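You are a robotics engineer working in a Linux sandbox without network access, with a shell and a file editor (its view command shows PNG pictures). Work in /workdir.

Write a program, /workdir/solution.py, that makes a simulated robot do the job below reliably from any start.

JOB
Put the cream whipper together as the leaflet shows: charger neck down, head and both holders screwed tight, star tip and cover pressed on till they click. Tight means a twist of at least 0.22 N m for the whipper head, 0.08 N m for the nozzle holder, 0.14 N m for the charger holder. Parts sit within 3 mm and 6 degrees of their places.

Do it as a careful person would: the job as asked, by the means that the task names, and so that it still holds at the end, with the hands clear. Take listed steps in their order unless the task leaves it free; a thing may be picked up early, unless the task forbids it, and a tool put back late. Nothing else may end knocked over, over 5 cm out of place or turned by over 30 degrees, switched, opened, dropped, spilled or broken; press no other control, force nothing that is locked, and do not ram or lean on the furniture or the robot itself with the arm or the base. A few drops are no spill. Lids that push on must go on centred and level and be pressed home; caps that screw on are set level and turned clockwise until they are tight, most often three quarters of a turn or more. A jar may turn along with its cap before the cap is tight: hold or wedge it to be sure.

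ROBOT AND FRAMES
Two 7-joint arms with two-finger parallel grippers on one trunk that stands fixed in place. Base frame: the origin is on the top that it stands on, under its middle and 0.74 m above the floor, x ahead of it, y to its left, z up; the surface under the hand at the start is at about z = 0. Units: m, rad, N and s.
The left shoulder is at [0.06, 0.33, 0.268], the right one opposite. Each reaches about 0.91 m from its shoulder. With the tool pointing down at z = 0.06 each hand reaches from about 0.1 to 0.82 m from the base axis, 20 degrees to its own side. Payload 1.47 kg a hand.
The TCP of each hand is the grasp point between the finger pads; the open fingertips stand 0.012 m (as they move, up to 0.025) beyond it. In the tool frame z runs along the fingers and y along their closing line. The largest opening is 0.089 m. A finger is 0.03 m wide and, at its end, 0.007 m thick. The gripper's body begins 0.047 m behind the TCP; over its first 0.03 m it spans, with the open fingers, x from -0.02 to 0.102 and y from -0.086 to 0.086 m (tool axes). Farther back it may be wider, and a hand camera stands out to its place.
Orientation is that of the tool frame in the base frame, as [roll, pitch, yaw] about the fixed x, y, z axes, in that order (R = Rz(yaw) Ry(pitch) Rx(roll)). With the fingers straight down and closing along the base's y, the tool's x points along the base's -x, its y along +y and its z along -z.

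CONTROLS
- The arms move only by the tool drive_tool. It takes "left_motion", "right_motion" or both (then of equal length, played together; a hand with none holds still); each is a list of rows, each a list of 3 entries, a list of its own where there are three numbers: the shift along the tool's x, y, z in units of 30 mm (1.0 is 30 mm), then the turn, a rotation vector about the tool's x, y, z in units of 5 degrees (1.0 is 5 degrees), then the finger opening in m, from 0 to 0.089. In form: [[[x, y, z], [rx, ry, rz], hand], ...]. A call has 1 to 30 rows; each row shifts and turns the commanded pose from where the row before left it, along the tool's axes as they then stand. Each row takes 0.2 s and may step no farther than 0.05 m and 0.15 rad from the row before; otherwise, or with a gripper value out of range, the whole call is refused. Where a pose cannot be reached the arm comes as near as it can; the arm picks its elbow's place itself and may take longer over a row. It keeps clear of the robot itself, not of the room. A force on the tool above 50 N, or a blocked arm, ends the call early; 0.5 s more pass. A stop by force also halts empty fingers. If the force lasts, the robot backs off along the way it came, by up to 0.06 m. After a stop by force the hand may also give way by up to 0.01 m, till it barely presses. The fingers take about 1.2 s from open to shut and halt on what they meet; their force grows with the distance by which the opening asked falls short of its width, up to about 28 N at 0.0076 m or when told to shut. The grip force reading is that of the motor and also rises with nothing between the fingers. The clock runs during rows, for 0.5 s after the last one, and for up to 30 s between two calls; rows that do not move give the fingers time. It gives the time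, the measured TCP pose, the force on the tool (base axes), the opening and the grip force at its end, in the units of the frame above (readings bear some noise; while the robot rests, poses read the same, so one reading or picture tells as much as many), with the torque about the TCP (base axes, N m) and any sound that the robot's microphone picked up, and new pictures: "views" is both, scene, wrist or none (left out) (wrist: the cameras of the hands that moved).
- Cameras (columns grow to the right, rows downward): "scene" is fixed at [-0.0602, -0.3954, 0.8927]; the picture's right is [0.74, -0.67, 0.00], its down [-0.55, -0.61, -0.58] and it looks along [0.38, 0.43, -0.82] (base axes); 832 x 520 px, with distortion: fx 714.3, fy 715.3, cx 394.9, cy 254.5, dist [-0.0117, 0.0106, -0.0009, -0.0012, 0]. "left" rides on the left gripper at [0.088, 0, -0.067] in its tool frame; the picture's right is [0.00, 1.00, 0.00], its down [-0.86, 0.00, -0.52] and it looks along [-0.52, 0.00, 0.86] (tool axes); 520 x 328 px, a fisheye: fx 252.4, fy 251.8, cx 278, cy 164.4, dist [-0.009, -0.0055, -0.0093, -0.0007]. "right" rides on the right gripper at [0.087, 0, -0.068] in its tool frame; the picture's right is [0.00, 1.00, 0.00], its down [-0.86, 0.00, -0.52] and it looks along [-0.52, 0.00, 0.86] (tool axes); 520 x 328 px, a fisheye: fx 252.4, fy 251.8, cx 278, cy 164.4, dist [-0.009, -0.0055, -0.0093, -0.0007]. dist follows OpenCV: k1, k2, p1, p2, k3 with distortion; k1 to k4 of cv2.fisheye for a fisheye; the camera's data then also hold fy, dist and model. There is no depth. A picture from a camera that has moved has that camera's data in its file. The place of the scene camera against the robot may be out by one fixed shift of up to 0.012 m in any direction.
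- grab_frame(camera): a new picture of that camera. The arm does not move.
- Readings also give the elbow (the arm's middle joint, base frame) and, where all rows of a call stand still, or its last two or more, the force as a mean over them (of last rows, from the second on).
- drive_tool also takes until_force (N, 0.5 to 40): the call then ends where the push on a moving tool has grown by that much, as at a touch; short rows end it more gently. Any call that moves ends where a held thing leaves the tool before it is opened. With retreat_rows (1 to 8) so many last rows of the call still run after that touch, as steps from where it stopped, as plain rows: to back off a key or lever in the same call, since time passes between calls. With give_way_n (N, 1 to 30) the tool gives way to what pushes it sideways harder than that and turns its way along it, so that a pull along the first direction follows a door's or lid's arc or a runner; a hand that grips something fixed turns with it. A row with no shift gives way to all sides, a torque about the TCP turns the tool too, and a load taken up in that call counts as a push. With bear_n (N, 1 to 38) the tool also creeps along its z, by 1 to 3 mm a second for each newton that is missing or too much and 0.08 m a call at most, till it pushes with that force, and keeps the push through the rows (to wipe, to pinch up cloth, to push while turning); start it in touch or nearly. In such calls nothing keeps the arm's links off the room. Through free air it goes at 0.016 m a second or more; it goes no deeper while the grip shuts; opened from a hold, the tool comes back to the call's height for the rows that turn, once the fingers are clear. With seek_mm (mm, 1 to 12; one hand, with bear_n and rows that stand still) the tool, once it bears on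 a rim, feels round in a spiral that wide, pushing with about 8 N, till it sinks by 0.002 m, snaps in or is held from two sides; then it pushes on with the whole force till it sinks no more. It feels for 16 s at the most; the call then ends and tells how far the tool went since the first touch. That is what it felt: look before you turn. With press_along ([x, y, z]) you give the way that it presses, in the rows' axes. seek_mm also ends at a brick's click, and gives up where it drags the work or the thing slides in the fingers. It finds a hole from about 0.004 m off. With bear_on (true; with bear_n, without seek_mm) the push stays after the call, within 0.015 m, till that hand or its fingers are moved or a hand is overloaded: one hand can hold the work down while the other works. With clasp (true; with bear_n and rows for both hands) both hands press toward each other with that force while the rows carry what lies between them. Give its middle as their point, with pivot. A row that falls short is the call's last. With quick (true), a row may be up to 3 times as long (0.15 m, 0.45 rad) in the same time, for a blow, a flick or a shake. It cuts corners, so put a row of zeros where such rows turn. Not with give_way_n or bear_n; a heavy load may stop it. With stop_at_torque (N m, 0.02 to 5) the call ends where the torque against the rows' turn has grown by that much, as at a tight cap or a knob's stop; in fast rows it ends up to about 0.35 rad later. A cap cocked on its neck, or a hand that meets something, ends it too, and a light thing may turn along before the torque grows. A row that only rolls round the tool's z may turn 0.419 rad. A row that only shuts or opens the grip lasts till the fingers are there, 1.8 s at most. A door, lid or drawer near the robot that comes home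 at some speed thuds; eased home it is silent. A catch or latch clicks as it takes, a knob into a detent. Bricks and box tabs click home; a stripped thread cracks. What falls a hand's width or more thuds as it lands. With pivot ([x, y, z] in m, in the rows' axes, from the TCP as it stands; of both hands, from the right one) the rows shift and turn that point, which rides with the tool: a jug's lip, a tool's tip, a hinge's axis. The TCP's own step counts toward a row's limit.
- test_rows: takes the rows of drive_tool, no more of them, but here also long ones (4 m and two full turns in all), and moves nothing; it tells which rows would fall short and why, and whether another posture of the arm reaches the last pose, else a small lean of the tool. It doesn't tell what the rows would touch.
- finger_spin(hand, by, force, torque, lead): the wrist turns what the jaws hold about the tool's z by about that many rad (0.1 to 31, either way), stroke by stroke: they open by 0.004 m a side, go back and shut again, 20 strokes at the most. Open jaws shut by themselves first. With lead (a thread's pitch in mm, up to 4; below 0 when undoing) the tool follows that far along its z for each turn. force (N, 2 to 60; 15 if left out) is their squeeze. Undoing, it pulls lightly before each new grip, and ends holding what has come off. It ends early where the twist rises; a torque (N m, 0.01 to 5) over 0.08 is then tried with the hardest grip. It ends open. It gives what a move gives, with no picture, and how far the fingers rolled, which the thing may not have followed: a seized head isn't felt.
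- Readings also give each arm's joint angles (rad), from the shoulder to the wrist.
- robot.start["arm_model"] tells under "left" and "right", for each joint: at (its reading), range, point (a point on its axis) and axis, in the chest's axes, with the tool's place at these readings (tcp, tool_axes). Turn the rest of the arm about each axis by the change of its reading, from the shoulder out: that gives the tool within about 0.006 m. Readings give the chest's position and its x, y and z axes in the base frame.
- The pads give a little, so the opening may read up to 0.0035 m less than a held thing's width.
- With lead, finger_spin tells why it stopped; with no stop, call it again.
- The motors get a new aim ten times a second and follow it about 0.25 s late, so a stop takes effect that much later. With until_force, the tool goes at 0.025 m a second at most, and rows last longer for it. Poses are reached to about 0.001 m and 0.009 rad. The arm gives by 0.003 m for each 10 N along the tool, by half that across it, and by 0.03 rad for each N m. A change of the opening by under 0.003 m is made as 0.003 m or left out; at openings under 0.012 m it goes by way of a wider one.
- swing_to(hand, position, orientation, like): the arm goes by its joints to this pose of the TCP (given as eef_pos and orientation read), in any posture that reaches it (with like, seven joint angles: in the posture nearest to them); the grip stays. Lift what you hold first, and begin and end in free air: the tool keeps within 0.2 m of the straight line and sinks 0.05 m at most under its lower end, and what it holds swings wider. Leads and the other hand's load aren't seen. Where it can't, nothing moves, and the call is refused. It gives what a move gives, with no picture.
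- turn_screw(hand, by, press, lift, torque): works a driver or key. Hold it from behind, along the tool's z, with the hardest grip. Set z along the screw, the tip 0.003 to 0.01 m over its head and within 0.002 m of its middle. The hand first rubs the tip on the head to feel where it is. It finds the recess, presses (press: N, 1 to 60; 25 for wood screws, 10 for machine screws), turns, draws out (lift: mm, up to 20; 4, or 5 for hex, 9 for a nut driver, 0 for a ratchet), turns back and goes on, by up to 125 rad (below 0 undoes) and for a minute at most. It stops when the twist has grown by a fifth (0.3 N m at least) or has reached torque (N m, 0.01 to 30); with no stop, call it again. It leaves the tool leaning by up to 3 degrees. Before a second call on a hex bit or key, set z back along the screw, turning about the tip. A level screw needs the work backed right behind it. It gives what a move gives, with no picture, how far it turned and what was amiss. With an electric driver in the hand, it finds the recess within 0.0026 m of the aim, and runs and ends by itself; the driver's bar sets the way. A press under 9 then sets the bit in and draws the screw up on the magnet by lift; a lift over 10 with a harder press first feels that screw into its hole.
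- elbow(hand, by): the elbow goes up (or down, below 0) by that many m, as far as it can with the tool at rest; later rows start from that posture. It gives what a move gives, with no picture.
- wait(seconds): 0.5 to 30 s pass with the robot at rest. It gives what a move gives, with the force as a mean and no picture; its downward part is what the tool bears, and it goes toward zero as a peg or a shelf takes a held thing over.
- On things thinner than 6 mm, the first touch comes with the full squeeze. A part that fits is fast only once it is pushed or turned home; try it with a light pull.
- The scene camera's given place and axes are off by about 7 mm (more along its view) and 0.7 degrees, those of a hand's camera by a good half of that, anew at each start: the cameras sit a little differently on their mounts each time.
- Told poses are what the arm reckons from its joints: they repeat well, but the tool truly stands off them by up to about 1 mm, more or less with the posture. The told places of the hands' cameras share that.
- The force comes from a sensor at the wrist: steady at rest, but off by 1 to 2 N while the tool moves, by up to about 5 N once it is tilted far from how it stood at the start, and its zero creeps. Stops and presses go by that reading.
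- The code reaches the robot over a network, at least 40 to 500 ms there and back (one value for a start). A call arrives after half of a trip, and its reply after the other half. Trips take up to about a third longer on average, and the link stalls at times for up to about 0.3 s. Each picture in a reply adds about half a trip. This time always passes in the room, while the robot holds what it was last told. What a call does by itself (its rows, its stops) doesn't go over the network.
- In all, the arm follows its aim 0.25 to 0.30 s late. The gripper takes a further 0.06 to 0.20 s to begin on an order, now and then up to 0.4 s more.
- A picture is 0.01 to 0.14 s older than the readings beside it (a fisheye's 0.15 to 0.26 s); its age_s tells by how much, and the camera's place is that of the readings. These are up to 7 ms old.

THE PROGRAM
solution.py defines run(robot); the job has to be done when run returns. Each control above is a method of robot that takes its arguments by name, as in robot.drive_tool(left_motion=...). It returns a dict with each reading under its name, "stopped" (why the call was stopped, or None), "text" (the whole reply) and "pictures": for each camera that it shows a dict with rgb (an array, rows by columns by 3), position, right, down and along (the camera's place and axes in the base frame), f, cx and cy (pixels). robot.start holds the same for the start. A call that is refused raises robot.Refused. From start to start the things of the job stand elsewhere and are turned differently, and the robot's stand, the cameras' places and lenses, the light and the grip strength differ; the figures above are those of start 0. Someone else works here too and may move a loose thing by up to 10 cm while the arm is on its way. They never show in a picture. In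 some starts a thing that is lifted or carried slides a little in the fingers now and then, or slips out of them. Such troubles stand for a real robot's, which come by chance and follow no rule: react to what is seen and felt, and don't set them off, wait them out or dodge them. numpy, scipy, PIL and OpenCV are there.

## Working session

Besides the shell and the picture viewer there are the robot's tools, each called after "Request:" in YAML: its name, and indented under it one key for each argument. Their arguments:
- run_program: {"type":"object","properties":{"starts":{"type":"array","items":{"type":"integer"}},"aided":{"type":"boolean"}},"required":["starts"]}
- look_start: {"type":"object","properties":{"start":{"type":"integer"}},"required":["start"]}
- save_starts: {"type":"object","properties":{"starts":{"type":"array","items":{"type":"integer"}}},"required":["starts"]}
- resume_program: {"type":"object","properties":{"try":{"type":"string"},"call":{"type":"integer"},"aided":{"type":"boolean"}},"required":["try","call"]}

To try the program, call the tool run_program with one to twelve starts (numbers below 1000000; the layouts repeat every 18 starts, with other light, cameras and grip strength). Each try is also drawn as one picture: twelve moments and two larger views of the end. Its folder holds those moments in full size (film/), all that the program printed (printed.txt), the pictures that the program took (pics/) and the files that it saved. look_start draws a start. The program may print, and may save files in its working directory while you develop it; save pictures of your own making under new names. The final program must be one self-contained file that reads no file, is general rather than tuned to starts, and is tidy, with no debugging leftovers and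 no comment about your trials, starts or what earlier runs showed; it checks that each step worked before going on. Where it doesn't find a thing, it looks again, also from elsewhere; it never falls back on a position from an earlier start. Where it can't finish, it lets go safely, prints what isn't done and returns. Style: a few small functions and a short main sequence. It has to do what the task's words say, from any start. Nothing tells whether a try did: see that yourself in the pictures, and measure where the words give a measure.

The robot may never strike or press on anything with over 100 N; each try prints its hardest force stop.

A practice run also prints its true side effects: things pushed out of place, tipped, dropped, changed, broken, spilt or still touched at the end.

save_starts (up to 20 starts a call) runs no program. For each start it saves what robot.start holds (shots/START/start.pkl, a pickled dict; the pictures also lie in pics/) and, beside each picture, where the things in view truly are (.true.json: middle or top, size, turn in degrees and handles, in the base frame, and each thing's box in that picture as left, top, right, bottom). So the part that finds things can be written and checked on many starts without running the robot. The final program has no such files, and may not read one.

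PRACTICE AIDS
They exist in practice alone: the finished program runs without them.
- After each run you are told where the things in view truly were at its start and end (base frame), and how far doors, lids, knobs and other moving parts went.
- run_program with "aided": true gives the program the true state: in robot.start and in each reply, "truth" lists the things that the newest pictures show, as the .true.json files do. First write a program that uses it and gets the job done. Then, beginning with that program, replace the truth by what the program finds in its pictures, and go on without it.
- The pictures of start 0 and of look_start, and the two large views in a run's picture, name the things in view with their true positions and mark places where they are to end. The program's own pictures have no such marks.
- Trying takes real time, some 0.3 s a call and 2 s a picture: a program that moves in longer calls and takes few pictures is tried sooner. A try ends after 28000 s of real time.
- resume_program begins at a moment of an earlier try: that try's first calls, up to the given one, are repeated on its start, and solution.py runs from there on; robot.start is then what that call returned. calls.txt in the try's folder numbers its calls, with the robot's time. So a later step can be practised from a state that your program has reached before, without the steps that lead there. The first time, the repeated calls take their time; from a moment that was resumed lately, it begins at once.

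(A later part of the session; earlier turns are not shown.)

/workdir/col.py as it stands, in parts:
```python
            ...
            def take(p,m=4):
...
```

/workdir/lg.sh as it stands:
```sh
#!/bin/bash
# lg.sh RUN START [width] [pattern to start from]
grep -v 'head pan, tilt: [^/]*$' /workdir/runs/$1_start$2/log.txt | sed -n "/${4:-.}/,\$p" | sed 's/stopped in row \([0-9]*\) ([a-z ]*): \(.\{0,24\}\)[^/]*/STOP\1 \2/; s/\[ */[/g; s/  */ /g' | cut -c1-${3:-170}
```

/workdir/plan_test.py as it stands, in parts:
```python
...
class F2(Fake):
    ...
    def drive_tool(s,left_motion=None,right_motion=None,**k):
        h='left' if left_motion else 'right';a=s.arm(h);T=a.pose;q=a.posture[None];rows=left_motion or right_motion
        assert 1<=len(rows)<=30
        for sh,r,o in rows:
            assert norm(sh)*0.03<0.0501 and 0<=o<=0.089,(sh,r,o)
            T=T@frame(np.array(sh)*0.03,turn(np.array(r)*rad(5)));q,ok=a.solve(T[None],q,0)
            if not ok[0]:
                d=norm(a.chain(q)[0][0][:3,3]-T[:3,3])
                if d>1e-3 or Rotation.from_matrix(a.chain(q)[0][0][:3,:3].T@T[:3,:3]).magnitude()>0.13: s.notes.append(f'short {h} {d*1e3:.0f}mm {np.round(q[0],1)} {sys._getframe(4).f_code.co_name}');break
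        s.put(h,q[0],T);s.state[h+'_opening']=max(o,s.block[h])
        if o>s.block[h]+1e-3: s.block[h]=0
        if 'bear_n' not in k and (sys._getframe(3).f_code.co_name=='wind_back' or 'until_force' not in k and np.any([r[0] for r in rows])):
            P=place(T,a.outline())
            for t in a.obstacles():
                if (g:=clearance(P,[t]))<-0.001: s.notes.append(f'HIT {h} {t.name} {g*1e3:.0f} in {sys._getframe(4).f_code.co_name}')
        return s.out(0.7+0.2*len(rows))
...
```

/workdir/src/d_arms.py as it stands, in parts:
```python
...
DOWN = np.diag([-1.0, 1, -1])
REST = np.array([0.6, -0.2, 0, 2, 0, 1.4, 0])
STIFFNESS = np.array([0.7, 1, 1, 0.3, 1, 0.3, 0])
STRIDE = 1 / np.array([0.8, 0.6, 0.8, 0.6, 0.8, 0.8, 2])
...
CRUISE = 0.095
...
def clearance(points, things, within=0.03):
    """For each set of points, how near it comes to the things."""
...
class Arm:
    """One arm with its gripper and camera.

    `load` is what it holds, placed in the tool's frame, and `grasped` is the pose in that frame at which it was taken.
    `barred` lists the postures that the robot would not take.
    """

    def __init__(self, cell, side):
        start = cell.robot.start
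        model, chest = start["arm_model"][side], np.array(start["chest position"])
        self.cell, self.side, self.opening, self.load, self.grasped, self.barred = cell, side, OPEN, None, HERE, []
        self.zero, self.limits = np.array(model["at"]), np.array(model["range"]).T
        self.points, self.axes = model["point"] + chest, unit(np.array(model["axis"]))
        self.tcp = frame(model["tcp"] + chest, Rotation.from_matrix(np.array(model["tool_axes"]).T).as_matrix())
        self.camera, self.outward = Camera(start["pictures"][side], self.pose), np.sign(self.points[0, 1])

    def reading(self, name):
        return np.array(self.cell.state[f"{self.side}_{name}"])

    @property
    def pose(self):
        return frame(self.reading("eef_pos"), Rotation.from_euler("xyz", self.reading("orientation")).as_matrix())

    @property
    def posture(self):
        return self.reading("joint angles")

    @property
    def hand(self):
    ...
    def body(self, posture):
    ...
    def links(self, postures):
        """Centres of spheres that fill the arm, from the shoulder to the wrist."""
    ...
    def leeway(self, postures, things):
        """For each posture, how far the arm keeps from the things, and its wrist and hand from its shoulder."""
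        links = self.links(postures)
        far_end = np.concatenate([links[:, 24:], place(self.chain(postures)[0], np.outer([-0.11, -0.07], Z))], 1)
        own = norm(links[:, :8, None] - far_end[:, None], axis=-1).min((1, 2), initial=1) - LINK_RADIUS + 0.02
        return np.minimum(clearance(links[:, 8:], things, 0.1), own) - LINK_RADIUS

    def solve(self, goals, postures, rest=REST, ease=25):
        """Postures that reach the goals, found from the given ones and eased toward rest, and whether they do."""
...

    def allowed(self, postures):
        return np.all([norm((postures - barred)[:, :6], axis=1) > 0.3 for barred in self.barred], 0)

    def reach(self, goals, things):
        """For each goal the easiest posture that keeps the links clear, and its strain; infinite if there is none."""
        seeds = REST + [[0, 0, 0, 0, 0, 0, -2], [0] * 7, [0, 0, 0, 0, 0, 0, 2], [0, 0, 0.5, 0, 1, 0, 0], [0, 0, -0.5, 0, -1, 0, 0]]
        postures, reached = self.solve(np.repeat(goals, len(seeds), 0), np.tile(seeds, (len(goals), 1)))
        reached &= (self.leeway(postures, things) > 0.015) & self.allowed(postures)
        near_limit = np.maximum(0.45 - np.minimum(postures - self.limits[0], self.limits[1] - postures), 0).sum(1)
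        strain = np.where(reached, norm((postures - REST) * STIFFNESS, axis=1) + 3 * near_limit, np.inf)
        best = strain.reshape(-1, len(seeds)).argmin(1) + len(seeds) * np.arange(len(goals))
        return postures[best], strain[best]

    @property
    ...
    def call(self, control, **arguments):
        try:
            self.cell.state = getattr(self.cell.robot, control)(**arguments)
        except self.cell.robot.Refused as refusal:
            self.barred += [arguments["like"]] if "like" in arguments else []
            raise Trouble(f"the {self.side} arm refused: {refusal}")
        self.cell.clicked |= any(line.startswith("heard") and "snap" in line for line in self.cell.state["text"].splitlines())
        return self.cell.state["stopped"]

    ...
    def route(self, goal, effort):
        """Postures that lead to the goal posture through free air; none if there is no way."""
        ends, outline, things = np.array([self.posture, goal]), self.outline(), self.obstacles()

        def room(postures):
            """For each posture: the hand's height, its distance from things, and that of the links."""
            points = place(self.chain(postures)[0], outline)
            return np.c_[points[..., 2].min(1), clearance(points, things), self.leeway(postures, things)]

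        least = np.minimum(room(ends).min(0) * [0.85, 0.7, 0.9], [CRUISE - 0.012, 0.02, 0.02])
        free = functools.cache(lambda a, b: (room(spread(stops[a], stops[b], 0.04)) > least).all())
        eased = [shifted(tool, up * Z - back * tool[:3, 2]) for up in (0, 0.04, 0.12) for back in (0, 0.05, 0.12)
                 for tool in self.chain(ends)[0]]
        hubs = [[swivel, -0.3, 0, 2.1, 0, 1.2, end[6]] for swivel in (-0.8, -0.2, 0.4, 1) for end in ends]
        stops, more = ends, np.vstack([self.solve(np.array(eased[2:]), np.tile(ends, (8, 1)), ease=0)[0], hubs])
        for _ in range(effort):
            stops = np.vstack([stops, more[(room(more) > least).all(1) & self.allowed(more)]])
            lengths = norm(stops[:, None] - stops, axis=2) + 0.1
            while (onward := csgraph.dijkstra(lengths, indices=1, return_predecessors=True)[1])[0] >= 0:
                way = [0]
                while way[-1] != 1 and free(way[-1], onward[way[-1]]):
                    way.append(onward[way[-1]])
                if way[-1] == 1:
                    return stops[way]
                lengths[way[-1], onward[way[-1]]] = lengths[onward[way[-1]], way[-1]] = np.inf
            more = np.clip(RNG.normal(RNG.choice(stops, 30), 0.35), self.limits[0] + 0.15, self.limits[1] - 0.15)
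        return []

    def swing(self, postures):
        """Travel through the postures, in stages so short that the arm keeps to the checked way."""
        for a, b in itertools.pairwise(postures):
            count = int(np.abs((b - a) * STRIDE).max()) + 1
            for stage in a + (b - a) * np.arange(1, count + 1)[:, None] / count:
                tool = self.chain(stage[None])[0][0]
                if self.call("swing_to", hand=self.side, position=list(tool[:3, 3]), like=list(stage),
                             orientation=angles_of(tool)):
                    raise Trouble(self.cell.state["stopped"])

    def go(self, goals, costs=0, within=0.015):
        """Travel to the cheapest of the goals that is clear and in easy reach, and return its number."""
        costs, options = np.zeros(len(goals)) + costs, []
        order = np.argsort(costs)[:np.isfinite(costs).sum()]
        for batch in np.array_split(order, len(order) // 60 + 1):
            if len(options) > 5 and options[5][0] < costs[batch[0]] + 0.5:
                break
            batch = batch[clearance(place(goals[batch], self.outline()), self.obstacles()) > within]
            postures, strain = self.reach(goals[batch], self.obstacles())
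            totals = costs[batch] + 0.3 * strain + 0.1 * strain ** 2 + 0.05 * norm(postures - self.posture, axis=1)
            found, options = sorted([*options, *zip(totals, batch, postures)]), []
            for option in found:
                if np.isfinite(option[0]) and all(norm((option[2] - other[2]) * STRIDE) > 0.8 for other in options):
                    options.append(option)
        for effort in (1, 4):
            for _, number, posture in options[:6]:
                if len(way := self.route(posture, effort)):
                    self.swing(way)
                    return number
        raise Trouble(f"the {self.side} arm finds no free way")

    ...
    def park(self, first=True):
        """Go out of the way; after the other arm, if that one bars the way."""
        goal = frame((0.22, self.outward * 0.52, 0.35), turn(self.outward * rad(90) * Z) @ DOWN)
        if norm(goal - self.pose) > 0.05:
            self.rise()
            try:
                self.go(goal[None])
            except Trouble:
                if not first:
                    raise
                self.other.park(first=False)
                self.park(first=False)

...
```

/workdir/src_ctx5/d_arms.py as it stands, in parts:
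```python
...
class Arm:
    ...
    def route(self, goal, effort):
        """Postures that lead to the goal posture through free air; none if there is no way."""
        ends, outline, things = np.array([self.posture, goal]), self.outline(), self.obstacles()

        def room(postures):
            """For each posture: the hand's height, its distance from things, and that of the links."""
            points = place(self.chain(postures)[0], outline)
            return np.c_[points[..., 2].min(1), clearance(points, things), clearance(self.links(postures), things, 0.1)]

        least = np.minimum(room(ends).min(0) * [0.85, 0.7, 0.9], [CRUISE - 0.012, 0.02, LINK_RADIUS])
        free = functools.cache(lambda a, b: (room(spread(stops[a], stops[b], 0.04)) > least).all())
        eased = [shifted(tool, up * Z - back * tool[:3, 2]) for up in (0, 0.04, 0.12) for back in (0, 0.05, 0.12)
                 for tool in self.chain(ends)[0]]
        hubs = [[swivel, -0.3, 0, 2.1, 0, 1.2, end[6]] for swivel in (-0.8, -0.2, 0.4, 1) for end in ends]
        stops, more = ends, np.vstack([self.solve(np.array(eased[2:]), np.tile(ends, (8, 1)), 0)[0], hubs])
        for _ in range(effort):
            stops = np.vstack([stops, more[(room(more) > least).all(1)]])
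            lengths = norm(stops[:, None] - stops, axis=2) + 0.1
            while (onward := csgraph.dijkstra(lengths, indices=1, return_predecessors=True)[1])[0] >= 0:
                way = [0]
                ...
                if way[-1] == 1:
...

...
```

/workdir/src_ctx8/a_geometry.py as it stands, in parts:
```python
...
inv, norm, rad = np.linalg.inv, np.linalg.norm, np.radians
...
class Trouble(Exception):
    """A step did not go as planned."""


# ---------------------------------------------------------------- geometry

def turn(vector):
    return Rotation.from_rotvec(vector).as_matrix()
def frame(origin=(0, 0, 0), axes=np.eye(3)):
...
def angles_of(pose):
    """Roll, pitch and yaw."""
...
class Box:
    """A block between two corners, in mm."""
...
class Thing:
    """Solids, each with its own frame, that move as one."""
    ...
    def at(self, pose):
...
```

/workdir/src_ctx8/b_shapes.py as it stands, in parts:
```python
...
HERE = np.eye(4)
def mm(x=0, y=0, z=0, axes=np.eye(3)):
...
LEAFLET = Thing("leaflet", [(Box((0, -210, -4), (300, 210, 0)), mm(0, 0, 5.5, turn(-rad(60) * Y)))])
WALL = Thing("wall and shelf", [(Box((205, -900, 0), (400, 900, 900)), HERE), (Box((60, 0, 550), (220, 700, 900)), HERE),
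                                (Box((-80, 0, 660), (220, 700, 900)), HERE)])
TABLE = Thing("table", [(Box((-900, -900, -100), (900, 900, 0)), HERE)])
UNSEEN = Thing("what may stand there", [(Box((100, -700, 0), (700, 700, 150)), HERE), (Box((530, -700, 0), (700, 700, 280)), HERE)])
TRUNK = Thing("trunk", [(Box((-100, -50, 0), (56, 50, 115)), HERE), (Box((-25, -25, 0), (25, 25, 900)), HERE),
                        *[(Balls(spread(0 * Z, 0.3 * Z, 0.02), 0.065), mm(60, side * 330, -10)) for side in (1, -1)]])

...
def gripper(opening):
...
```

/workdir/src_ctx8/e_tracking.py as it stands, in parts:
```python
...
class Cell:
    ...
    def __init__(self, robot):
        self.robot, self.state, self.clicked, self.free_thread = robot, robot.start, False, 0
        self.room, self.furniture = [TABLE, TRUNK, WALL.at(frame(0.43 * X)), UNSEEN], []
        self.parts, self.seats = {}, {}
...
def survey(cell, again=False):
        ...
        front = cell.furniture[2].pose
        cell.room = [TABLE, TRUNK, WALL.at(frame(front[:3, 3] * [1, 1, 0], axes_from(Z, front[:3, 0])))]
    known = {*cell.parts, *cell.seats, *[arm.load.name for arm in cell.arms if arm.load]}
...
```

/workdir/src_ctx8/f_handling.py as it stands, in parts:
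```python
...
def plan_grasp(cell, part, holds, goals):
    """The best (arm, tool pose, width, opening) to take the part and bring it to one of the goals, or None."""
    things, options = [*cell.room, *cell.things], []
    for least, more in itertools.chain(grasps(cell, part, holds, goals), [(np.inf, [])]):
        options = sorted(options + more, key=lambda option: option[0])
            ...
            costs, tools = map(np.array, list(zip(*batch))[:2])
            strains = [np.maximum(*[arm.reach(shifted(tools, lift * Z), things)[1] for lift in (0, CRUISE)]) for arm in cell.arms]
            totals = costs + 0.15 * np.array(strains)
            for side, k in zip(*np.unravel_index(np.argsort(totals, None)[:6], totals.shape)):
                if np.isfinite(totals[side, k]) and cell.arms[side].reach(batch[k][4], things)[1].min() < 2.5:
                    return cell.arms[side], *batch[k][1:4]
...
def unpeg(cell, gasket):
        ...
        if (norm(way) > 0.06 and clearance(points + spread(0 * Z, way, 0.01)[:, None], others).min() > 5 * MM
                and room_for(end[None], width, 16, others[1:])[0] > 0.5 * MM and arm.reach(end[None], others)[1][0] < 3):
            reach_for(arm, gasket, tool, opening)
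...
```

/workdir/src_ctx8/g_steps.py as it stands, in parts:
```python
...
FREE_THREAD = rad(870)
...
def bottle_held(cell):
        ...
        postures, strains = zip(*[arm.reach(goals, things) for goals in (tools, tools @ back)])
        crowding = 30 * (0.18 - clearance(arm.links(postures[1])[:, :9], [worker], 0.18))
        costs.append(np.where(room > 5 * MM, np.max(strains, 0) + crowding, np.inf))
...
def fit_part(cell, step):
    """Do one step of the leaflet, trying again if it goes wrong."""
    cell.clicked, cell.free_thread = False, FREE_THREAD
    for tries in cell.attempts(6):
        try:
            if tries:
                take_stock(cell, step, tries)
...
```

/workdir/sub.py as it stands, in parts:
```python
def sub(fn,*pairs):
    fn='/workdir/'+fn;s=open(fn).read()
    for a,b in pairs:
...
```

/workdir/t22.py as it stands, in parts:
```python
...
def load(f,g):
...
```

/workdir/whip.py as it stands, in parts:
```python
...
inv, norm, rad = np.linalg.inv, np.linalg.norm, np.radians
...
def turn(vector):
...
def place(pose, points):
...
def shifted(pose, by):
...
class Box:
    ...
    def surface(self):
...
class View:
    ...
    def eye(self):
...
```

View /tmp/o.png

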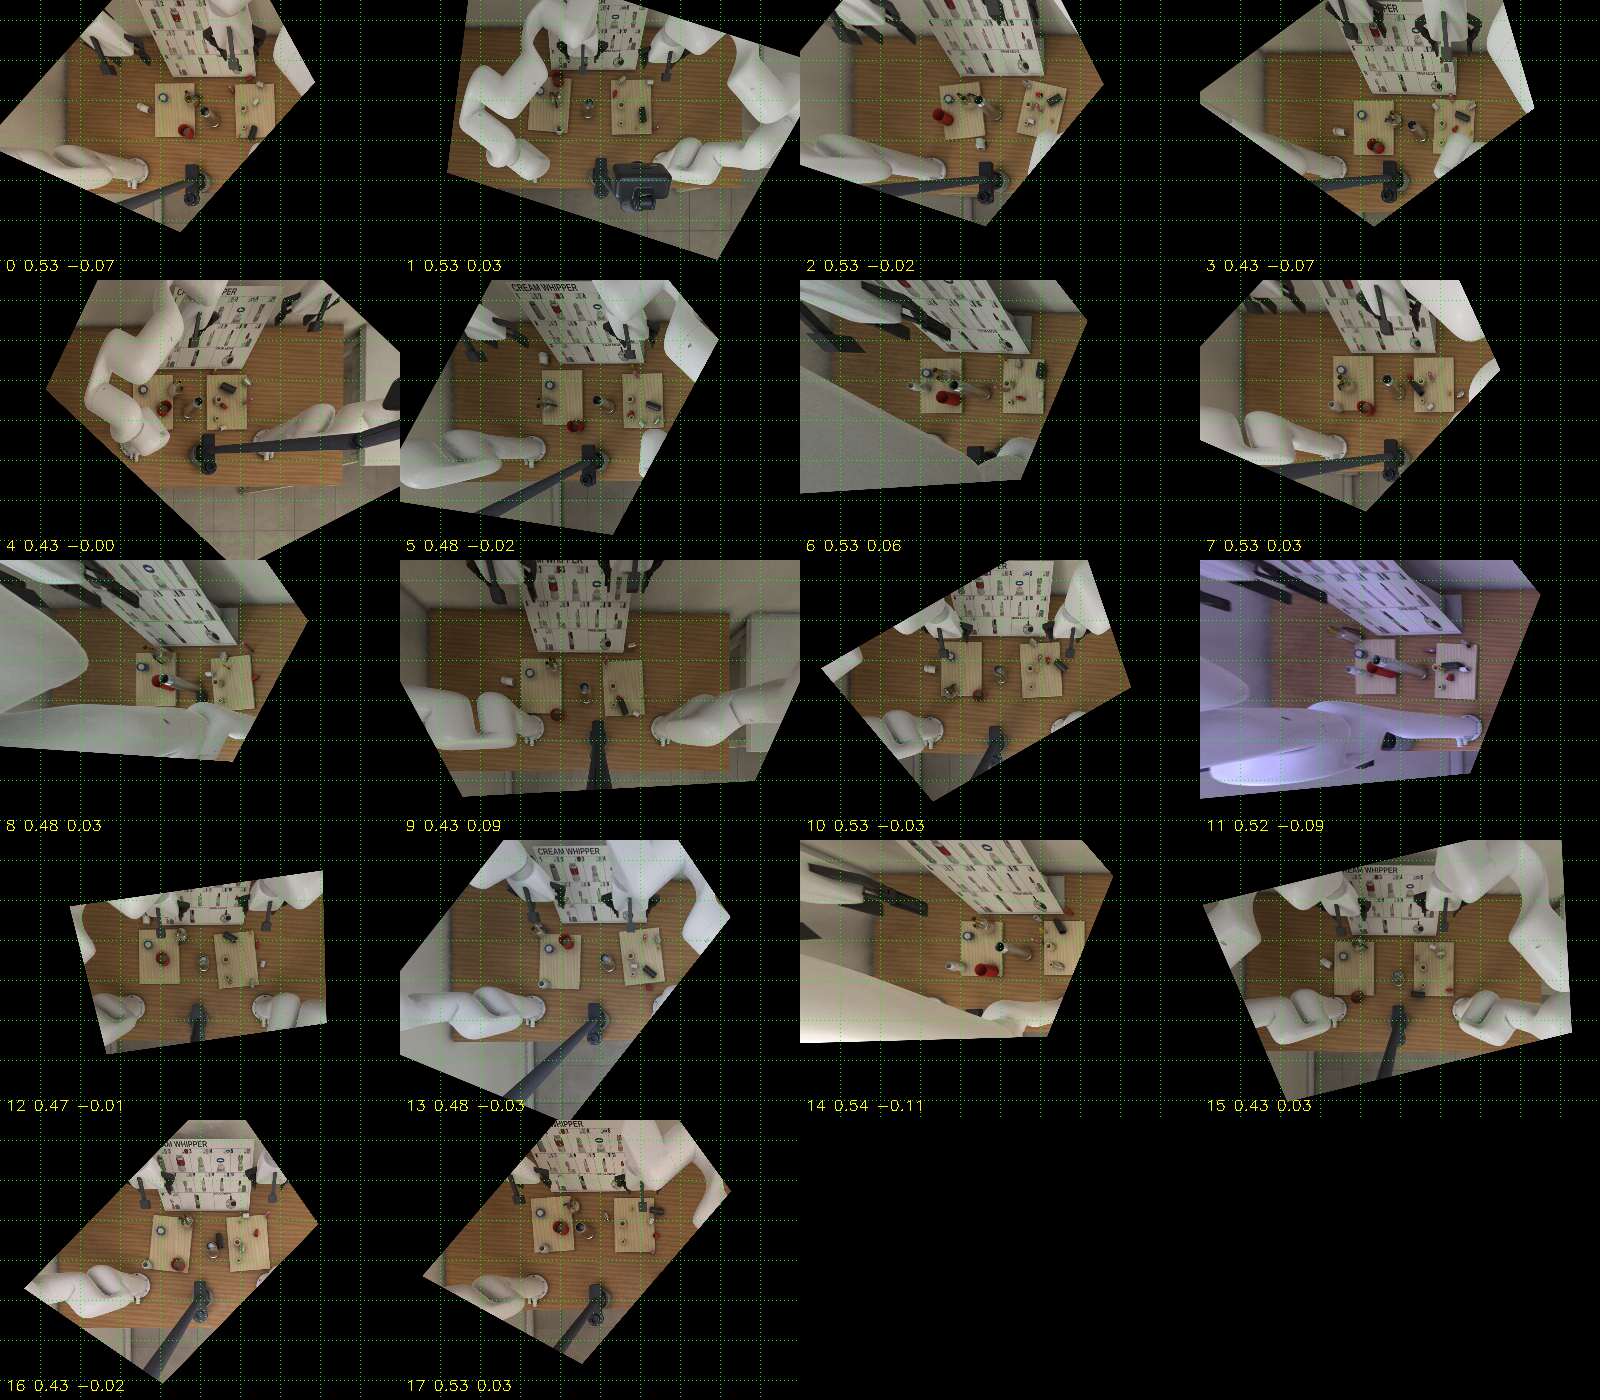

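```bash
cd /workdir && python - <<'E'
import pickle,numpy as np
def ray(st,u,v):
    p=pickle.load(open(f'shots/{st}/start.pkl','rb'))['pictures']['scene']
    d=p['along']+p['right']*(u-p['cx'])/p['f']+p['down']*(v-p['cy'])/p['f'];return p['position'],d/np.linalg.norm(d)
def tri(*rs):
    A=sum(np.eye(3)-np.outer(d,d) for o,d in rs);b=sum((np.eye(3)-np.outer(d,d))@o for o,d in rs);x=np.linalg.solve(A,b);return x.round(3),[np.linalg.norm(np.cross(x-o,d)).round(3) for o,d in rs]
print(tri(ray(1,535,365),ray(4,690,10)))
print(tri(ray(1,520,455),ray(4,698,130)))
E
python - <<'E'
import os;os.chdir('/workdir')
from sub import sub
sub('src/b_shapes.py',
('''WALL = Thing("wall and shelf", [(Box((205, -900, 0), (400, 900, 900)), HERE), (Box((60, 0, 550), (220, 700, 900)), HERE),
                                (Box((-80, 0, 660), (220, 700, 900)), HERE)])''',
'''# The walls, the shelves and the next table, as seen from the leaflet's foot.
WALLS = Thing("walls", [(Box(*corners), HERE) for corners in [
    ((205, -900, 0), (400, 900, 1400)), ((-1200, 745, 0), (400, 1000, 1400)), ((60, 0, 550), (220, 700, 1400)),
    ((-80, 0, 660), (220, 700, 1400)), ((-1200, -1200, 0), (400, -770, 200))]])'''),
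('''(Box((-25, -25, 0), (25, 25, 900)), HERE),
''','''(Box((-900, -25, 0), (25, 25, 900)), HERE),
                        (Box((-900, -60, 680), (70, 60, 1400)), HERE),
'''))
sub('src/e_tracking.py',
('WALL.at(frame(0.43 * X))','WALLS.at(mm(430, -120))'),
('WALL.at(frame(front','WALLS.at(frame(front'))
sub('src/d_arms.py',
('''    def allowed(self, postures):
        return np.all([norm((postures - barred)[:, :6], axis=1) > 0.3 for barred in self.barred], 0)

    def reach(self, goals, things):
        """For each goal the easiest posture that keeps the links clear, and its strain; infinite if there is none."""
        seeds = REST + [[0, 0, 0, 0, 0, 0, -2], [0] * 7, [0, 0, 0, 0, 0, 0, 2], [0, 0, 0.5, 0, 1, 0, 0], [0, 0, -0.5, 0, -1, 0, 0]]
        postures, reached = self.solve(np.repeat(goals, len(seeds), 0), np.tile(seeds, (len(goals), 1)))
        reached &= (self.leeway(postures, things) > 0.015) & self.allowed(postures)
        near_limit = np.maximum(0.45 - np.minimum(postures - self.limits[0], self.limits[1] - postures), 0).sum(1)
        strain = np.where(reached, norm((postures - REST) * STIFFNESS, axis=1) + 3 * near_limit, np.inf)
        best = strain.reshape(-1, len(seeds)).argmin(1) + len(seeds) * np.arange(len(goals))
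        return postures[best], strain[best]
''','''    def from_barred(self, postures):
        return np.min([norm((postures - barred)[:, :6], axis=1) for barred in [*self.barred, np.inf]], 0)

    def reach(self, goals, things):
        """For each goal the easiest posture that keeps the links clear, and its strain; infinite if there is none."""
        postures, reached = self.solve(goals := np.repeat(goals, len(SEEDS), 0), np.tile(SEEDS, (len(goals) // len(SEEDS), 1)))
        clear = reached & (self.leeway(postures, things) > 0.015)
        for swivel in (0.8, -0.8):
            if len(cramped := np.flatnonzero(reached & ~clear.reshape(-1, len(SEEDS)).any(1).repeat(len(SEEDS)))):
                rest = postures[cramped] + [0, 0, 2 * swivel, 0, 0, 0, 0]
                swivelled, done = self.solve(goals[cramped], postures[cramped], rest)
                clear[cramped] = done & (self.leeway(swivelled, things) > 0.015)
                postures[cramped[clear[cramped]]] = swivelled[clear[cramped]]
        near_limit = np.maximum(0.45 - np.minimum(postures - self.limits[0], self.limits[1] - postures), 0).sum(1)
        strain = norm((postures - REST) * STIFFNESS, axis=1) + 3 * near_limit + 5 * np.exp(-1.5 * self.from_barred(postures) ** 2)
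        strain[~clear] = np.inf
        best = strain.reshape(-1, len(SEEDS)).argmin(1) + np.arange(0, len(goals), len(SEEDS))
        return postures[best], strain[best]
'''),
('''STIFFNESS =''','''SEEDS = REST + [[0, 0, 0, 0, 0, 0, -2], [0] * 7, [0, 0, 0, 0, 0, 0, 2], [0, 0, 0.5, 0, 1, 0, 0], [0, 0, -0.5, 0, -1, 0, 0]]
STIFFNESS ='''),
('''            self.barred += [arguments["like"]] if "like" in arguments else []
            raise Trouble(f"the {self.side} arm refused: {refusal}")''','''            raise Refusal(f"the {self.side} arm refused: {refusal}")'''),
('''            """For each posture: the hand's height, its distance from things, and that of the links."""''',
 '''            """For each posture: the hand's height, its distance from things, that of the links, and that from barred postures."""'''),
('''self.leeway(postures, things)]''','''self.leeway(postures, things), self.from_barred(postures)]'''),
('''room(ends).min(0) * [0.85, 0.7, 0.9], [CRUISE - 0.012, 0.02, 0.02])''','''room(ends).min(0) * [0.85, 0.7, 0.7, 0.7], [CRUISE - 0.012, 0.02, 0.025, 0.3])'''),
('''(room(more) > least).all(1) & self.allowed(more)]''','''(room(more) > least).all(1)]'''),
('''        """Travel through the postures, in stages so short that the arm keeps to the checked way."""''',
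 '''        """Travel through the postures, in stages so short that the arm keeps to the checked way. Returns whether it did."""'''),
('''                if self.call("swing_to", hand=self.side, position=list(tool[:3, 3]), like=list(stage),
                             orientation=angles_of(tool)):
                    raise Trouble(self.cell.state["stopped"])
''','''                try:
                    stopped = self.call("swing_to", hand=self.side, position=list(tool[:3, 3]), orientation=angles_of(tool),
                                        like=list(stage))
                except Refusal:
                    self.barred.append(stage)
                    return False
                if stopped:
                    self.barred += [stage] * ("blocked" in stopped)
                    raise Trouble(stopped)
        return True
'''),
('''                if len(way := self.route(posture, effort)):
                    self.swing(way)
                    return number
''','''                if len(way := self.route(posture, effort)) and self.swing(way):
                    return number
        self.barred += [posture for _, _, posture in options[:6]]
'''),
('''`barred` lists the postures that the robot would not take.''','''`barred` lists postures that have given trouble.'''),
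)
sub('src/a_geometry.py',
('''    """A step did not go as planned."""
''','''    """A step did not go as planned."""


class Refusal(Trouble):
    """The robot would not take a call."""
'''))
sub('src/f_handling.py',
('''            totals = costs + 0.15 * np.array(strains)
''','''            totals = costs + 0.15 * np.where(np.array(strains) < 4, strains, np.inf)
'''))
sub('src/g_steps.py',
('''    cell.clicked, cell.free_thread = False, FREE_THREAD
''','''    cell.clicked, cell.free_thread = False, FREE_THREAD
    for arm in cell.arms:
        arm.barred = []
'''),
('''30 * (0.18 - clearance(arm.links(postures[1])[:, :9], [worker], 0.18))''','''30 * (0.16 - clearance(arm.links(postures[1])[:, 8:31], [worker], 0.16))'''))
sub('plan_test.py',('q,ok=a.solve(T[None],q,0)','q,ok=a.solve(T[None],q,ease=0)'))
sub('fake.py',('q,ok=a.solve(T[None],q,0)','q,ok=a.solve(T[None],q,ease=0)'))
E
cd /workdir; grep -n 'WALL' src/*.py | cut -c1-150; ./build.sh; nproc; time NP=3 python plan_test.py 4 9 3 2>&1 | cut -c1-260
```

```text
(array([-0.097, -0.003,  0.793]), [np.float64(0.002), np.float64(0.002)])
(array([-0.151,  0.013,  0.702]), [np.float64(0.002), np.float64(0.002)])
src/b_shapes.py:52:WALLS = Thing("walls", [(Box(*corners), HERE) for corners in [
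src/e_tracking.py:17:        self.room, self.furniture = [TABLE, TRUNK, WALLS.at(mm(430, -120)), UNSEEN], []
src/e_tracking.py:79:        cell.room = [TABLE, TRUNK, WALLS.at(frame(front[:3, 3] * [1, 1, 0], axes_from(Z, front[:3, 0])))]
2
== 4 cpu 103 calls 716 t 1333
   sleeve: (r lean0 z33 w7+16 2s) 170s cpu8
   measuring tube: (l lean30 z46 w29+16 7s) 228s cpu34 short left 0mm [ 1.6  0.1  0.9  2.9 -0.5  1.1  2.9] descend short left 0mm [ 1.7  0.1  0.8  2.9 -0.5  1.1  2.9] grip route1 left 3s n0 put_on route1 left 4s n0 put_on route4 left 7s n4 put_on
   gasket: (none 0s) (r lean0 z-9 w43+16 0s) (l lean30 z9 w7+16 0s) 379s cpu12 short right 1mm [ 1.3  1.3  0.   0.4 -0.   1.4  2.6] rise short right 3mm [ 1.3  1.2  0.   0.5 -0.   1.4  2.6] rise route1 right 1s n0 park route1 right 1s n0 watch
   head: (l lean0 z15 w57+16 0s) [hold left az50 [2.6 inf]] st297 st286 st296 st237 580s cpu8 handgap9 route1 left 1s n0 look_round
   piston: (r lean0 z27 w10+16 1s) 638s cpu3
   nozzle holder: (l lean75 z15 w22+16 0s) [hold left az50 [2.6 inf]] st297 st295 st295 st295 859s cpu11 route1 left 2s n0 reach_for route1 right 1s n0 watch handgap30 route1 left 1s n0 look_round
   charger: (l lean0 z41 w18+16 0s) 921s cpu6 route1 left 2s n0 reach_for
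   charger holder: (r lean75 z51 w30+16 0s) [hold left az50 [2.6 inf]] st296 st292 st292 st292 1135s cpu7 handgap30 route1 left 1s n0 look_round
   star tip: (l lean90 z11 w19+16 0s) 1235s cpu7 route1 left 2s n0 reach_for
   cover: (l lean90 z17 w20+16 0s) 1329s cpu4The whipper is put together.

== 9 cpu 40 calls 163 t 283
   sleeve: (r lean0 z33 w7+16 3s) <run:1753>fit_part:1721>put_on:1528>fetch:1356>pick:1256>reach_for:1246>go:920>Trouble with the sleeve: the right arm finds no free way.
 (r lean0 z33 w7+16 3s) <run:1753>fit_part:1721>put_on:1528>fetch:1356>pick:1256>reach_for:1246>go:920>Trouble with the sleeve: the right arm finds no free way.
 (r lean0 z33 w7+16 3s) <run:1753>fit_part:1721>put_on:1528>fetch:1356>pick:1256>reach_for:1246>go:920>Trouble with the sleeve: the right arm finds no free way.
 (r lean0 z33 w7+16 3s) <run:1753>fit_part:1721>put_on:1528>fetch:1356>pick:1256>reach_for:1246>go:920>Trouble with the sleeve: the right arm finds no free way.
 (r lean0 z33 w7+16 3s) <run:1753>fit_part:1721>put_on:1528>fetch:1356>pick:1256>reach_for:1246>go:920>Trouble with the sleeve: the right arm finds no free way.
 (r lean0 z33 w7+16 3s) <run:1753>fit_part:1721>put_on:1528>fetch:1356>pick:1256>reach_for:1246>go:920>Trouble with the sleeve: the right arm finds no free way.
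 <run:1753>fit_part:1726>Stopped, since the sleeve could not be fitted. Not fitted: sleeve, measuring tube, gasket, head, piston, nozzle holder, charger, charger holder, star tip, cover.

== 3 cpu 119 calls 717 t 1337
   sleeve: (r lean0 z33 w7+16 2s) 139s cpu8 route1 left 0s n0 survey
   measuring tube: (r lean75 z54 w29+16 3s) 207s cpu9
   gasket: (none 0s) (l lean0 z-9 w43+16 0s) (l lean30 z9 w7+16 1s) 336s cpu14 route1 left 3s n0 park route4 left 3s n3 park
   head: (l lean0 z15 w57+16 0s) [hold left az60 [2.8 3. ]] st286 st263 st263 st202 st263 570s cpu19 route1 left 2s n0 park route1 left 2s n0 bottle_held handgap9
   piston: (l lean0 z27 w10+16 1s) 634s cpu12 route1 left 2s n0 reach_for route1 right 3s n0 watch
   nozzle holder: (r lean75 z15 w22+16 0s) [hold left az60 [2.8 3. ]] st288 st265 st265 st265 852s cpu17 route1 left 2s n0 park route1 left 2s n0 bottle_held handgap30
   charger: (r lean0 z41 w18+16 0s) 905s cpu3
   charger holder: (l lean75 z49 w30+16 0s) [hold left az60 [2.8 3. ]] st284 st257 st257 st257 st257 1143s cpu18 route1 left 2s n0 reach_for route1 left 1s n0 park route1 left 2s n0 bottle_held handgap30 route1 left 2s n0 park
   star tip: (l lean90 z13 w19+16 0s) 1241s cpu9 route1 left 2s n0 reach_for route1 left 1s n0 park
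   cover: (l lean90 z17 w20+16 0s) 1333s cpu7 route1 left 1s n0 reach_for route1 left 1s n0 parkThe whipper is put together.

real	1m59.090s
user	3m39.563s
sys	0m1.941s
```

```bash
cd /workdir && python - <<'E'
from sub import sub
sub('src/b_shapes.py',
('''                        (Box((-900, -60, 680), (70, 60, 1400)), HERE),
''','''                        (Box((-900, -60, 680), (25, 60, 900)), HERE),
'''),
('''# The walls, the shelves and the next table, as seen from the leaflet's foot.''','''# The walls, the shelves, the next table and a height to stay under, as seen from the leaflet's foot.'''),
('''((-1200, -1200, 0), (400, -770, 200))]''','''((-1200, -1200, 0), (400, -770, 200)), ((-1200, -1200, 820), (400, 1000, 1400))]'''))
sub('src/d_arms.py',
('''np.outer([-0.11, -0.07], Z))], 1)''','''np.array([(0, 0, -0.11), (0.05, 0, -0.09)]))], 1)'''),
('''np.sign(self.points[0, 1])
''','''np.sign(self.points[0, 1])
        self.home = frame((0.22, self.outward * 0.52, 0.35), turn(self.outward * rad(90) * Z) @ DOWN)
        self.parked = self.body(self.reach(self.home[None], [TRUNK])[0][0])
'''),
('''        goal = frame((0.22, self.outward * 0.52, 0.35), turn(self.outward * rad(90) * Z) @ DOWN)
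        if norm(goal - self.pose) > 0.05:''','''        if norm(self.home - self.pose) > 0.05:'''),
('''self.go(goal[None])''','''self.go(self.home[None])'''),
('''    @property
    def other(self):''','''    def strain(self, tools, opening):
        """How hard it is to put the tool at these poses while the other arm is parked."""
        strain = self.reach(tools, [*self.cell.room, *self.cell.things, self.other.parked])[1]
        return np.where(clearance(place(tools, gripper(round(opening)).surface[::2]), [self.other.parked]) > 0.01, strain, np.inf)

    @property
    def other(self):'''))
sub('src/f_handling.py',
('''    things, options = [*cell.room, *cell.things], []
''','''    options = []
'''),
('''            strains = [np.maximum(*[arm.reach(shifted(tools, lift * Z), things)[1] for lift in (0, CRUISE)]) for arm in cell.arms]
            totals = costs + 0.15 * np.where(np.array(strains) < 4, strains, np.inf)
''','''            strains = np.max([[arm.strain(shifted(tools, lift * Z), batch[0][3]) for arm in cell.arms] for lift in (0, CRUISE)], 0)
            totals = costs + 0.15 * np.where(strains < 4, strains, np.inf)
'''),
('''cell.arms[side].reach(batch[k][4], things)[1].min() < 2.5''','''cell.arms[side].strain(batch[k][4], batch[k][3]).min() < 2.5'''),
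('''arm.reach(end[None], others)[1][0] < 3''','''arm.strain(end[None], opening)[0] < 3'''))
E
./build.sh; time NP=2 python plan_test.py 9 4 2>&1 | cut -c1-260
```

```text
== 9 cpu 93 calls 692 t 1291
   sleeve: (l lean30 z39 w7+16 6s) 138s cpu26 route1 left 2s n0 put_on route1 left 3s n0 put_on route1 left 1s n0 put_on route4 left 6s n4 put_on
   measuring tube: (l lean60 z52 w29+16 2s) 204s cpu6 route1 right 0s n0 park
   gasket: (none 0s) (l lean0 z-9 w43+16 0s) (l lean30 z9 w7+16 0s) 332s cpu6 route1 left 1s n0 put_on
   head: (l lean0 z15 w57+16 0s) [hold left az55 [2.6 inf]] st297 st287 st297 st237 528s cpu8 handgap9 route1 left 1s n0 look_round
   piston: (l lean0 z27 w10+16 1s) 595s cpu8 route1 left 2s n0 reach_for
   nozzle holder: (r lean105 z21 w22+16 3s) [hold left az55 [2.6 inf]] st297 st295 st296 st296 813s cpu10 handgap30 route1 left 1s n0 look_round
   charger: (r lean0 z41 w18+16 0s) 866s cpu3
   charger holder: (l lean75 z41 w30+16 1s) [hold left az55 [2.6 2.7]] st296 st292 st292 st292 1088s cpu9 route1 left 1s n0 park handgap30 route1 left 1s n0 look_round
   star tip: (l lean90 z13 w19+8 1s) 1186s cpu7 route1 left 1s n0 reach_for
   cover: (l lean75 z17 w20+16 1s) 1287s cpu9 route1 left 2s n0 reach_forThe whipper is put together.

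== 4 cpu 84 calls 717 t 1335
   sleeve: (r lean0 z33 w7+16 1s) 170s cpu5
   measuring tube: (l lean30 z46 w29+16 5s) 228s cpu23 short left 0mm [ 1.6  0.1  0.9  2.9 -0.5  1.1  2.9] descend short left 0mm [ 1.7  0.1  0.8  2.9 -0.5  1.1  2.9] grip route1 left 2s n0 put_on route4 left 5s n4 put_on
   gasket: (none 0s) (r lean0 z-9 w43+16 0s) (l lean30 z9 w7+16 0s) 379s cpu11 short right 1mm [ 1.3  1.3  0.   0.4 -0.   1.4  2.6] rise short right 3mm [ 1.3  1.2  0.   0.5 -0.   1.4  2.6] rise route1 right 1s n0 park route1 right 1s n0 watch
   head: (l lean0 z15 w57+16 0s) [hold left az50 [2.6 inf]] st297 st286 st296 st237 580s cpu7 handgap9 route1 left 1s n0 look_round
   piston: (r lean0 z27 w10+16 1s) 638s cpu3
   nozzle holder: (l lean75 z15 w22+16 0s) [hold left az50 [2.6 inf]] st297 st295 st295 st295 861s cpu10 route1 left 1s n0 reach_for route1 right 1s n0 watch handgap30 route1 left 1s n0 look_round
   charger: (l lean0 z41 w18+16 0s) 923s cpu5 route1 left 1s n0 reach_for
   charger holder: (r lean75 z51 w30+16 0s) [hold left az50 [2.6 inf]] st296 st292 st292 st292 1137s cpu7 handgap30 route1 left 1s n0 look_round
   star tip: (l lean90 z11 w19+16 0s) 1237s cpu6 route1 left 1s n0 reach_for
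   cover: (l lean90 z17 w20+16 0s) 1331s cpu4The whipper is put together.

real	1m33.553s
user	2m55.117s
sys	0m1.415s
```

```bash
cd /workdir && ./lg.sh 047 14 250 '=== measuring' | head -24; ls runs/047_start14/o01[4-9]*; grep -h 'inspect' runs/047_*/log.txt | awk '{print $3,$4,$5}' | sed 's/ d\[.*//; s/\(sleeve\|gasket\|head\|piston\|charger\|cover\) \([0-9.]*\) .*/\1 \2/' | sort | awk '{k=$1; if(NF==3){k=$1 $2}; a[k]=a[k]" "$NF} END{for(k in a) print k,a[k]}'
```

```text
=== measuring tube #112 t186 wall484
 note measuring tube 0.55 at[267.8 169.7 35.9] err[-0.2 -0.3 1.9] tilt1/0
 #126 review measuring tube cpu0
 plan measuring tube right lean0 z38 w29+16 cpu1
 #140 235s w562 pick drive r p[267.5 171.4 158.4] F[0. -0.1 -0.2] Mz0.000 o0.0 g7 j7 0.05 STOP3 the held thing left the 
 #140 picked measuring tube o0.0
 #149 TROUBLE the measuring tube slipped out of the fingers <run>fit_part>put_on>line_up>
Trouble with the measuring tube: the measuring tube slipped out of the fingers.
 #149 > take_stock
 note bottle 0.58 at[332.6 -130.2 59.9] err[0.6 0.8 0.9] tilt0/0
 #165 review bottle cpu2
 #165 inspect measuring tube 0.24 d[-1.1 -0.4 -0.6] err[62.7 -301.9 74.2] tilt2/0 | whipper 0.61 d[-0.2 -0.1 0. ] err[0.4 0.8 0. ] tilt0/0 rel[0.1 2.1 83.5] tilt1.8
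 #165 > press_home
=== gasket #165 t274 wall632
 note gasket 0.54 at[418.4 135.7 23.9] err[0.4 -0.3 1.9] tilt1/0
 #177 review gasket cpu0
 plan gasket none cpu0
 #177 > unpeg
 plan gasket left lean0 z-9 w43+16 cpu0
 #191 317s w699 unpeg drive l {'until_force': 5} p[424.7 239.7 24.3] F[-0.5 0.2 1. ] Mz-0.020 o41.6 g0 j7 0.12 STOP10 the force on the tool ch
 note gasket 0.75 at[425.9 238.7 4.9] err[-0.1 -0.3 1.9] tilt0/0
 #204 review gasket cpu0
 plan gasket left lean30 z9 w7+16 cpu0
 #215 picked gasket o4.8
runs/047_start14/o0165_inspect_measuring_tube.jpg
runs/047_start14/o0165_rev_bottle.jpg
runs/047_start14/o0177_rev_gasket.jpg
piston  0.21 0.36 0.38 0.38 0.39 0.39 0.39 0.41 0.43 0.46 0.49
gasket  0.33 0.37 0.39 0.65 0.66 0.67 0.67 0.67 0.68 0.68 0.70 0.70 0.71 0.71 0.71 0.71 0.83
measuringtube  0.22 0.24 0.45 0.51 0.53 0.56 0.57 0.57 0.57 0.60
chargerholder  0.66 0.68 0.70 0.74 0.75 0.75 0.75 0.75 0.77 0.78 0.78 0.78 0.79 0.81 0.81 0.81 0.82 0.87
charger  0.20 0.66 0.66 0.67 0.67 0.67 0.68 0.70 0.70 0.71
startip  0.13 0.14 0.16 0.18 0.26 0.26 0.50 0.51 0.52 0.52 0.52 0.53 0.53 0.55 0.55 0.55 0.55 0.56 0.56 0.56 0.58 0.59 0.59 0.60 0.60
nozzleholder  0.15 0.39 0.43 0.43 0.45 0.45 0.45 0.45 0.45 0.46 0.46 0.47 0.47 0.48 0.48 0.49 0.52 0.52 0.54
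head  0.44 0.44 0.46 0.46 0.48 0.48 0.48 0.48 0.49 0.49 0.49 0.49 0.49 0.49 0.49 0.50 0.50 0.50 0.50 0.50 0.51 0.51 0.52 0.55
cover  0.20 0.33 0.40 0.51 0.52 0.59 0.62 0.63 0.64 0.65 0.66 0.66 0.67 0.68 0.72
sleeve  0.66 0.67 0.69 0.71 0.71 0.71 0.72 0.73 0.73 0.73
```

```bash
cd /workdir && for s in 2 3 5 6 7 9 10 11 14; do grep -H -A1 -E 'inspect [a-z ]+ 0\.[0-3]|does not sit right <' runs/047_start$s/log.txt | grep -E 'inspect|TROUBLE' | sed 's/runs.047_start//; s/.log.txt//; s/\[ */[/g; s/  */ /g; s/| whipper.*rel/rel/' | cut -c1-150; done
```

```text
2: #458 inspect piston 0.36 d[-0.8 -2. 1.4] err[-2.1 -1.6 1.5] tilt6/0 rel[-18. 4.3 141.6] tilt6.5
2: #458 TROUBLE the piston does not sit right <run>fit_part>put_on>check>
2: #820 inspect star tip 0.26 d[0.7 -1. 0.6] err[-2. 3.1 1.5] tilt4/3 rel[-23.1 -0.2 190.5] tilt3.7
2: #820 TROUBLE the star tip does not sit right <run>fit_part>put_on>check>
3: #254 inspect gasket 0.39 d[0.6 -0.3 -0.7] err[-0.7 0. -5.3] tilt1/16 rel[-0. -0.3 120.2] tilt1.2
3: #511 inspect piston 0.39 d[-0.1 0.2 -0.1] err[-1.2 0.9 1.6] tilt1/0 rel[-17.6 -1.6 141.6] tilt1.2
6: #533 inspect nozzle holder 0.15 d[-0.3 0.5 -0.3] err[-135.7 160.4 154.3] tilt7/90 rel[-15.4 -3.1 155.4] tilt7.1
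6: #938 inspect star tip 0.14 d[0. -0.4 0.3] err[-28.2 49.8 193.3] tilt2/99 rel[-19.1 1.8 183.3] tilt1.5
6: #938 TROUBLE the star tip does not sit right <run>fit_part>put_on>check>
6: #957 inspect star tip 0.13 d[-0.3 0.4 -0.6] err[-33.5 56.8 198.8] tilt9/99 rel[-13.6 -1.3 189. ] tilt9.4
6: #1076 inspect star tip 0.16 d[-0.6 -1. 0. ] err[-7.4 7.5 -3. ] tilt6/4 rel[-18.1 1.4 184.1] tilt5.6
6: #1076 TROUBLE the star tip does not sit right <run>fit_part>put_on>check>
7: #152 inspect measuring tube 0.22 d[-0.1 1.7 -1.1] err[17.5 -371.2 84.3] tilt7/0 rel[0.1 8.3 84.8] tilt6.9
7: #544 inspect piston 0.38 d[-0.2 -0.8 -0.1] err[-1.6 -1.1 0.1] tilt4/0 rel[-15.2 -1.6 140.1] tilt4.4
7: #1199 TROUBLE the cover does not sit right <run>fit_part>put_on>check>
9: #494 inspect piston 0.21 d[-0. -0.1 0. ] err[-1.2 2.3 10.3] tilt1/0 rel[-17.1 -0.4 150.3] tilt0.8
9: #494 TROUBLE the piston does not sit right <run>fit_part>put_on>check>
9: #512 inspect piston 0.39 d[0.4 0.4 -0.9] err[0.2 2.5 0.8] tilt2/0 rel[-18.3 -1. 140.8] tilt1.9
9: #640 inspect nozzle holder 0.39 d[0.2 0. -0.3] err[0.1 0.6 0.8] tilt3/0 rel[-19. 0.4 154.8] tilt2.5
10: #868 TROUBLE the star tip does not sit right <run>fit_part>put_on>check>
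10: #1083 inspect cover 0.33 d[0.1 0. 0. ] err[-2.3 -2.6 -0.3] tilt10/1 rel[-16.9 -1.7 196.5] tilt10.1
11: #239 inspect gasket 0.33 d[0.8 0.2 -0.7] err[-0. -0.8 -3.6] tilt5/19 rel[1.1 0.3 122.9] tilt5.2
11: #268 inspect gasket 0.37 d[-0.3 0.1 -0.7] err[-4.9 -1.2 0.8] tilt4/15 rel[-3.1 -0.1 127.3] tilt3.7
11: #474 inspect piston 0.38 d[0.6 0.6 -0.1] err[0.8 1.2 0.4] tilt6/0 rel[-18.2 -3.2 140.5] tilt5.9
11: #645 inspect charger 0.20 d[-0.5 0.1 0.8] err[-139.5 51.4 171.6] tilt9/90 rel[16.9 -4.3 148.6] tilt8.7
11: #945 inspect star tip 0.26 d[0.3 -0.1 0.1] err[10.5 1.1 -4.6] tilt4/35 rel[-17.9 1.4 183.5] tilt4.2
14: #165 inspect measuring tube 0.24 d[-1.1 -0.4 -0.6] err[62.7 -301.9 74.2] tilt2/0 rel[0.1 2.1 83.5] tilt1.8
14: #567 inspect piston 0.39 d[-0.2 0.6 0.2] err[-0.1 1.7 2.4] tilt2/0 rel[-19.2 -0.5 140.4] tilt1.6
14: #944 inspect star tip 0.18 d[-0.2 0.1 0.1] err[-3.4 -7.5 7.3] tilt10/3 rel[-21.3 -0.1 194.6] tilt9.8
14: #944 TROUBLE the star tip does not sit right <run>fit_part>put_on>check>
14: #1220 inspect cover 0.20 d[0.1 -0. 0.7] err[3.2 -5.6 2.3] tilt3/2 rel[-19.3 2.2 196.8] tilt2.8
14: #1220 TROUBLE the cover does not sit right <run>fit_part>put_on>check>
```

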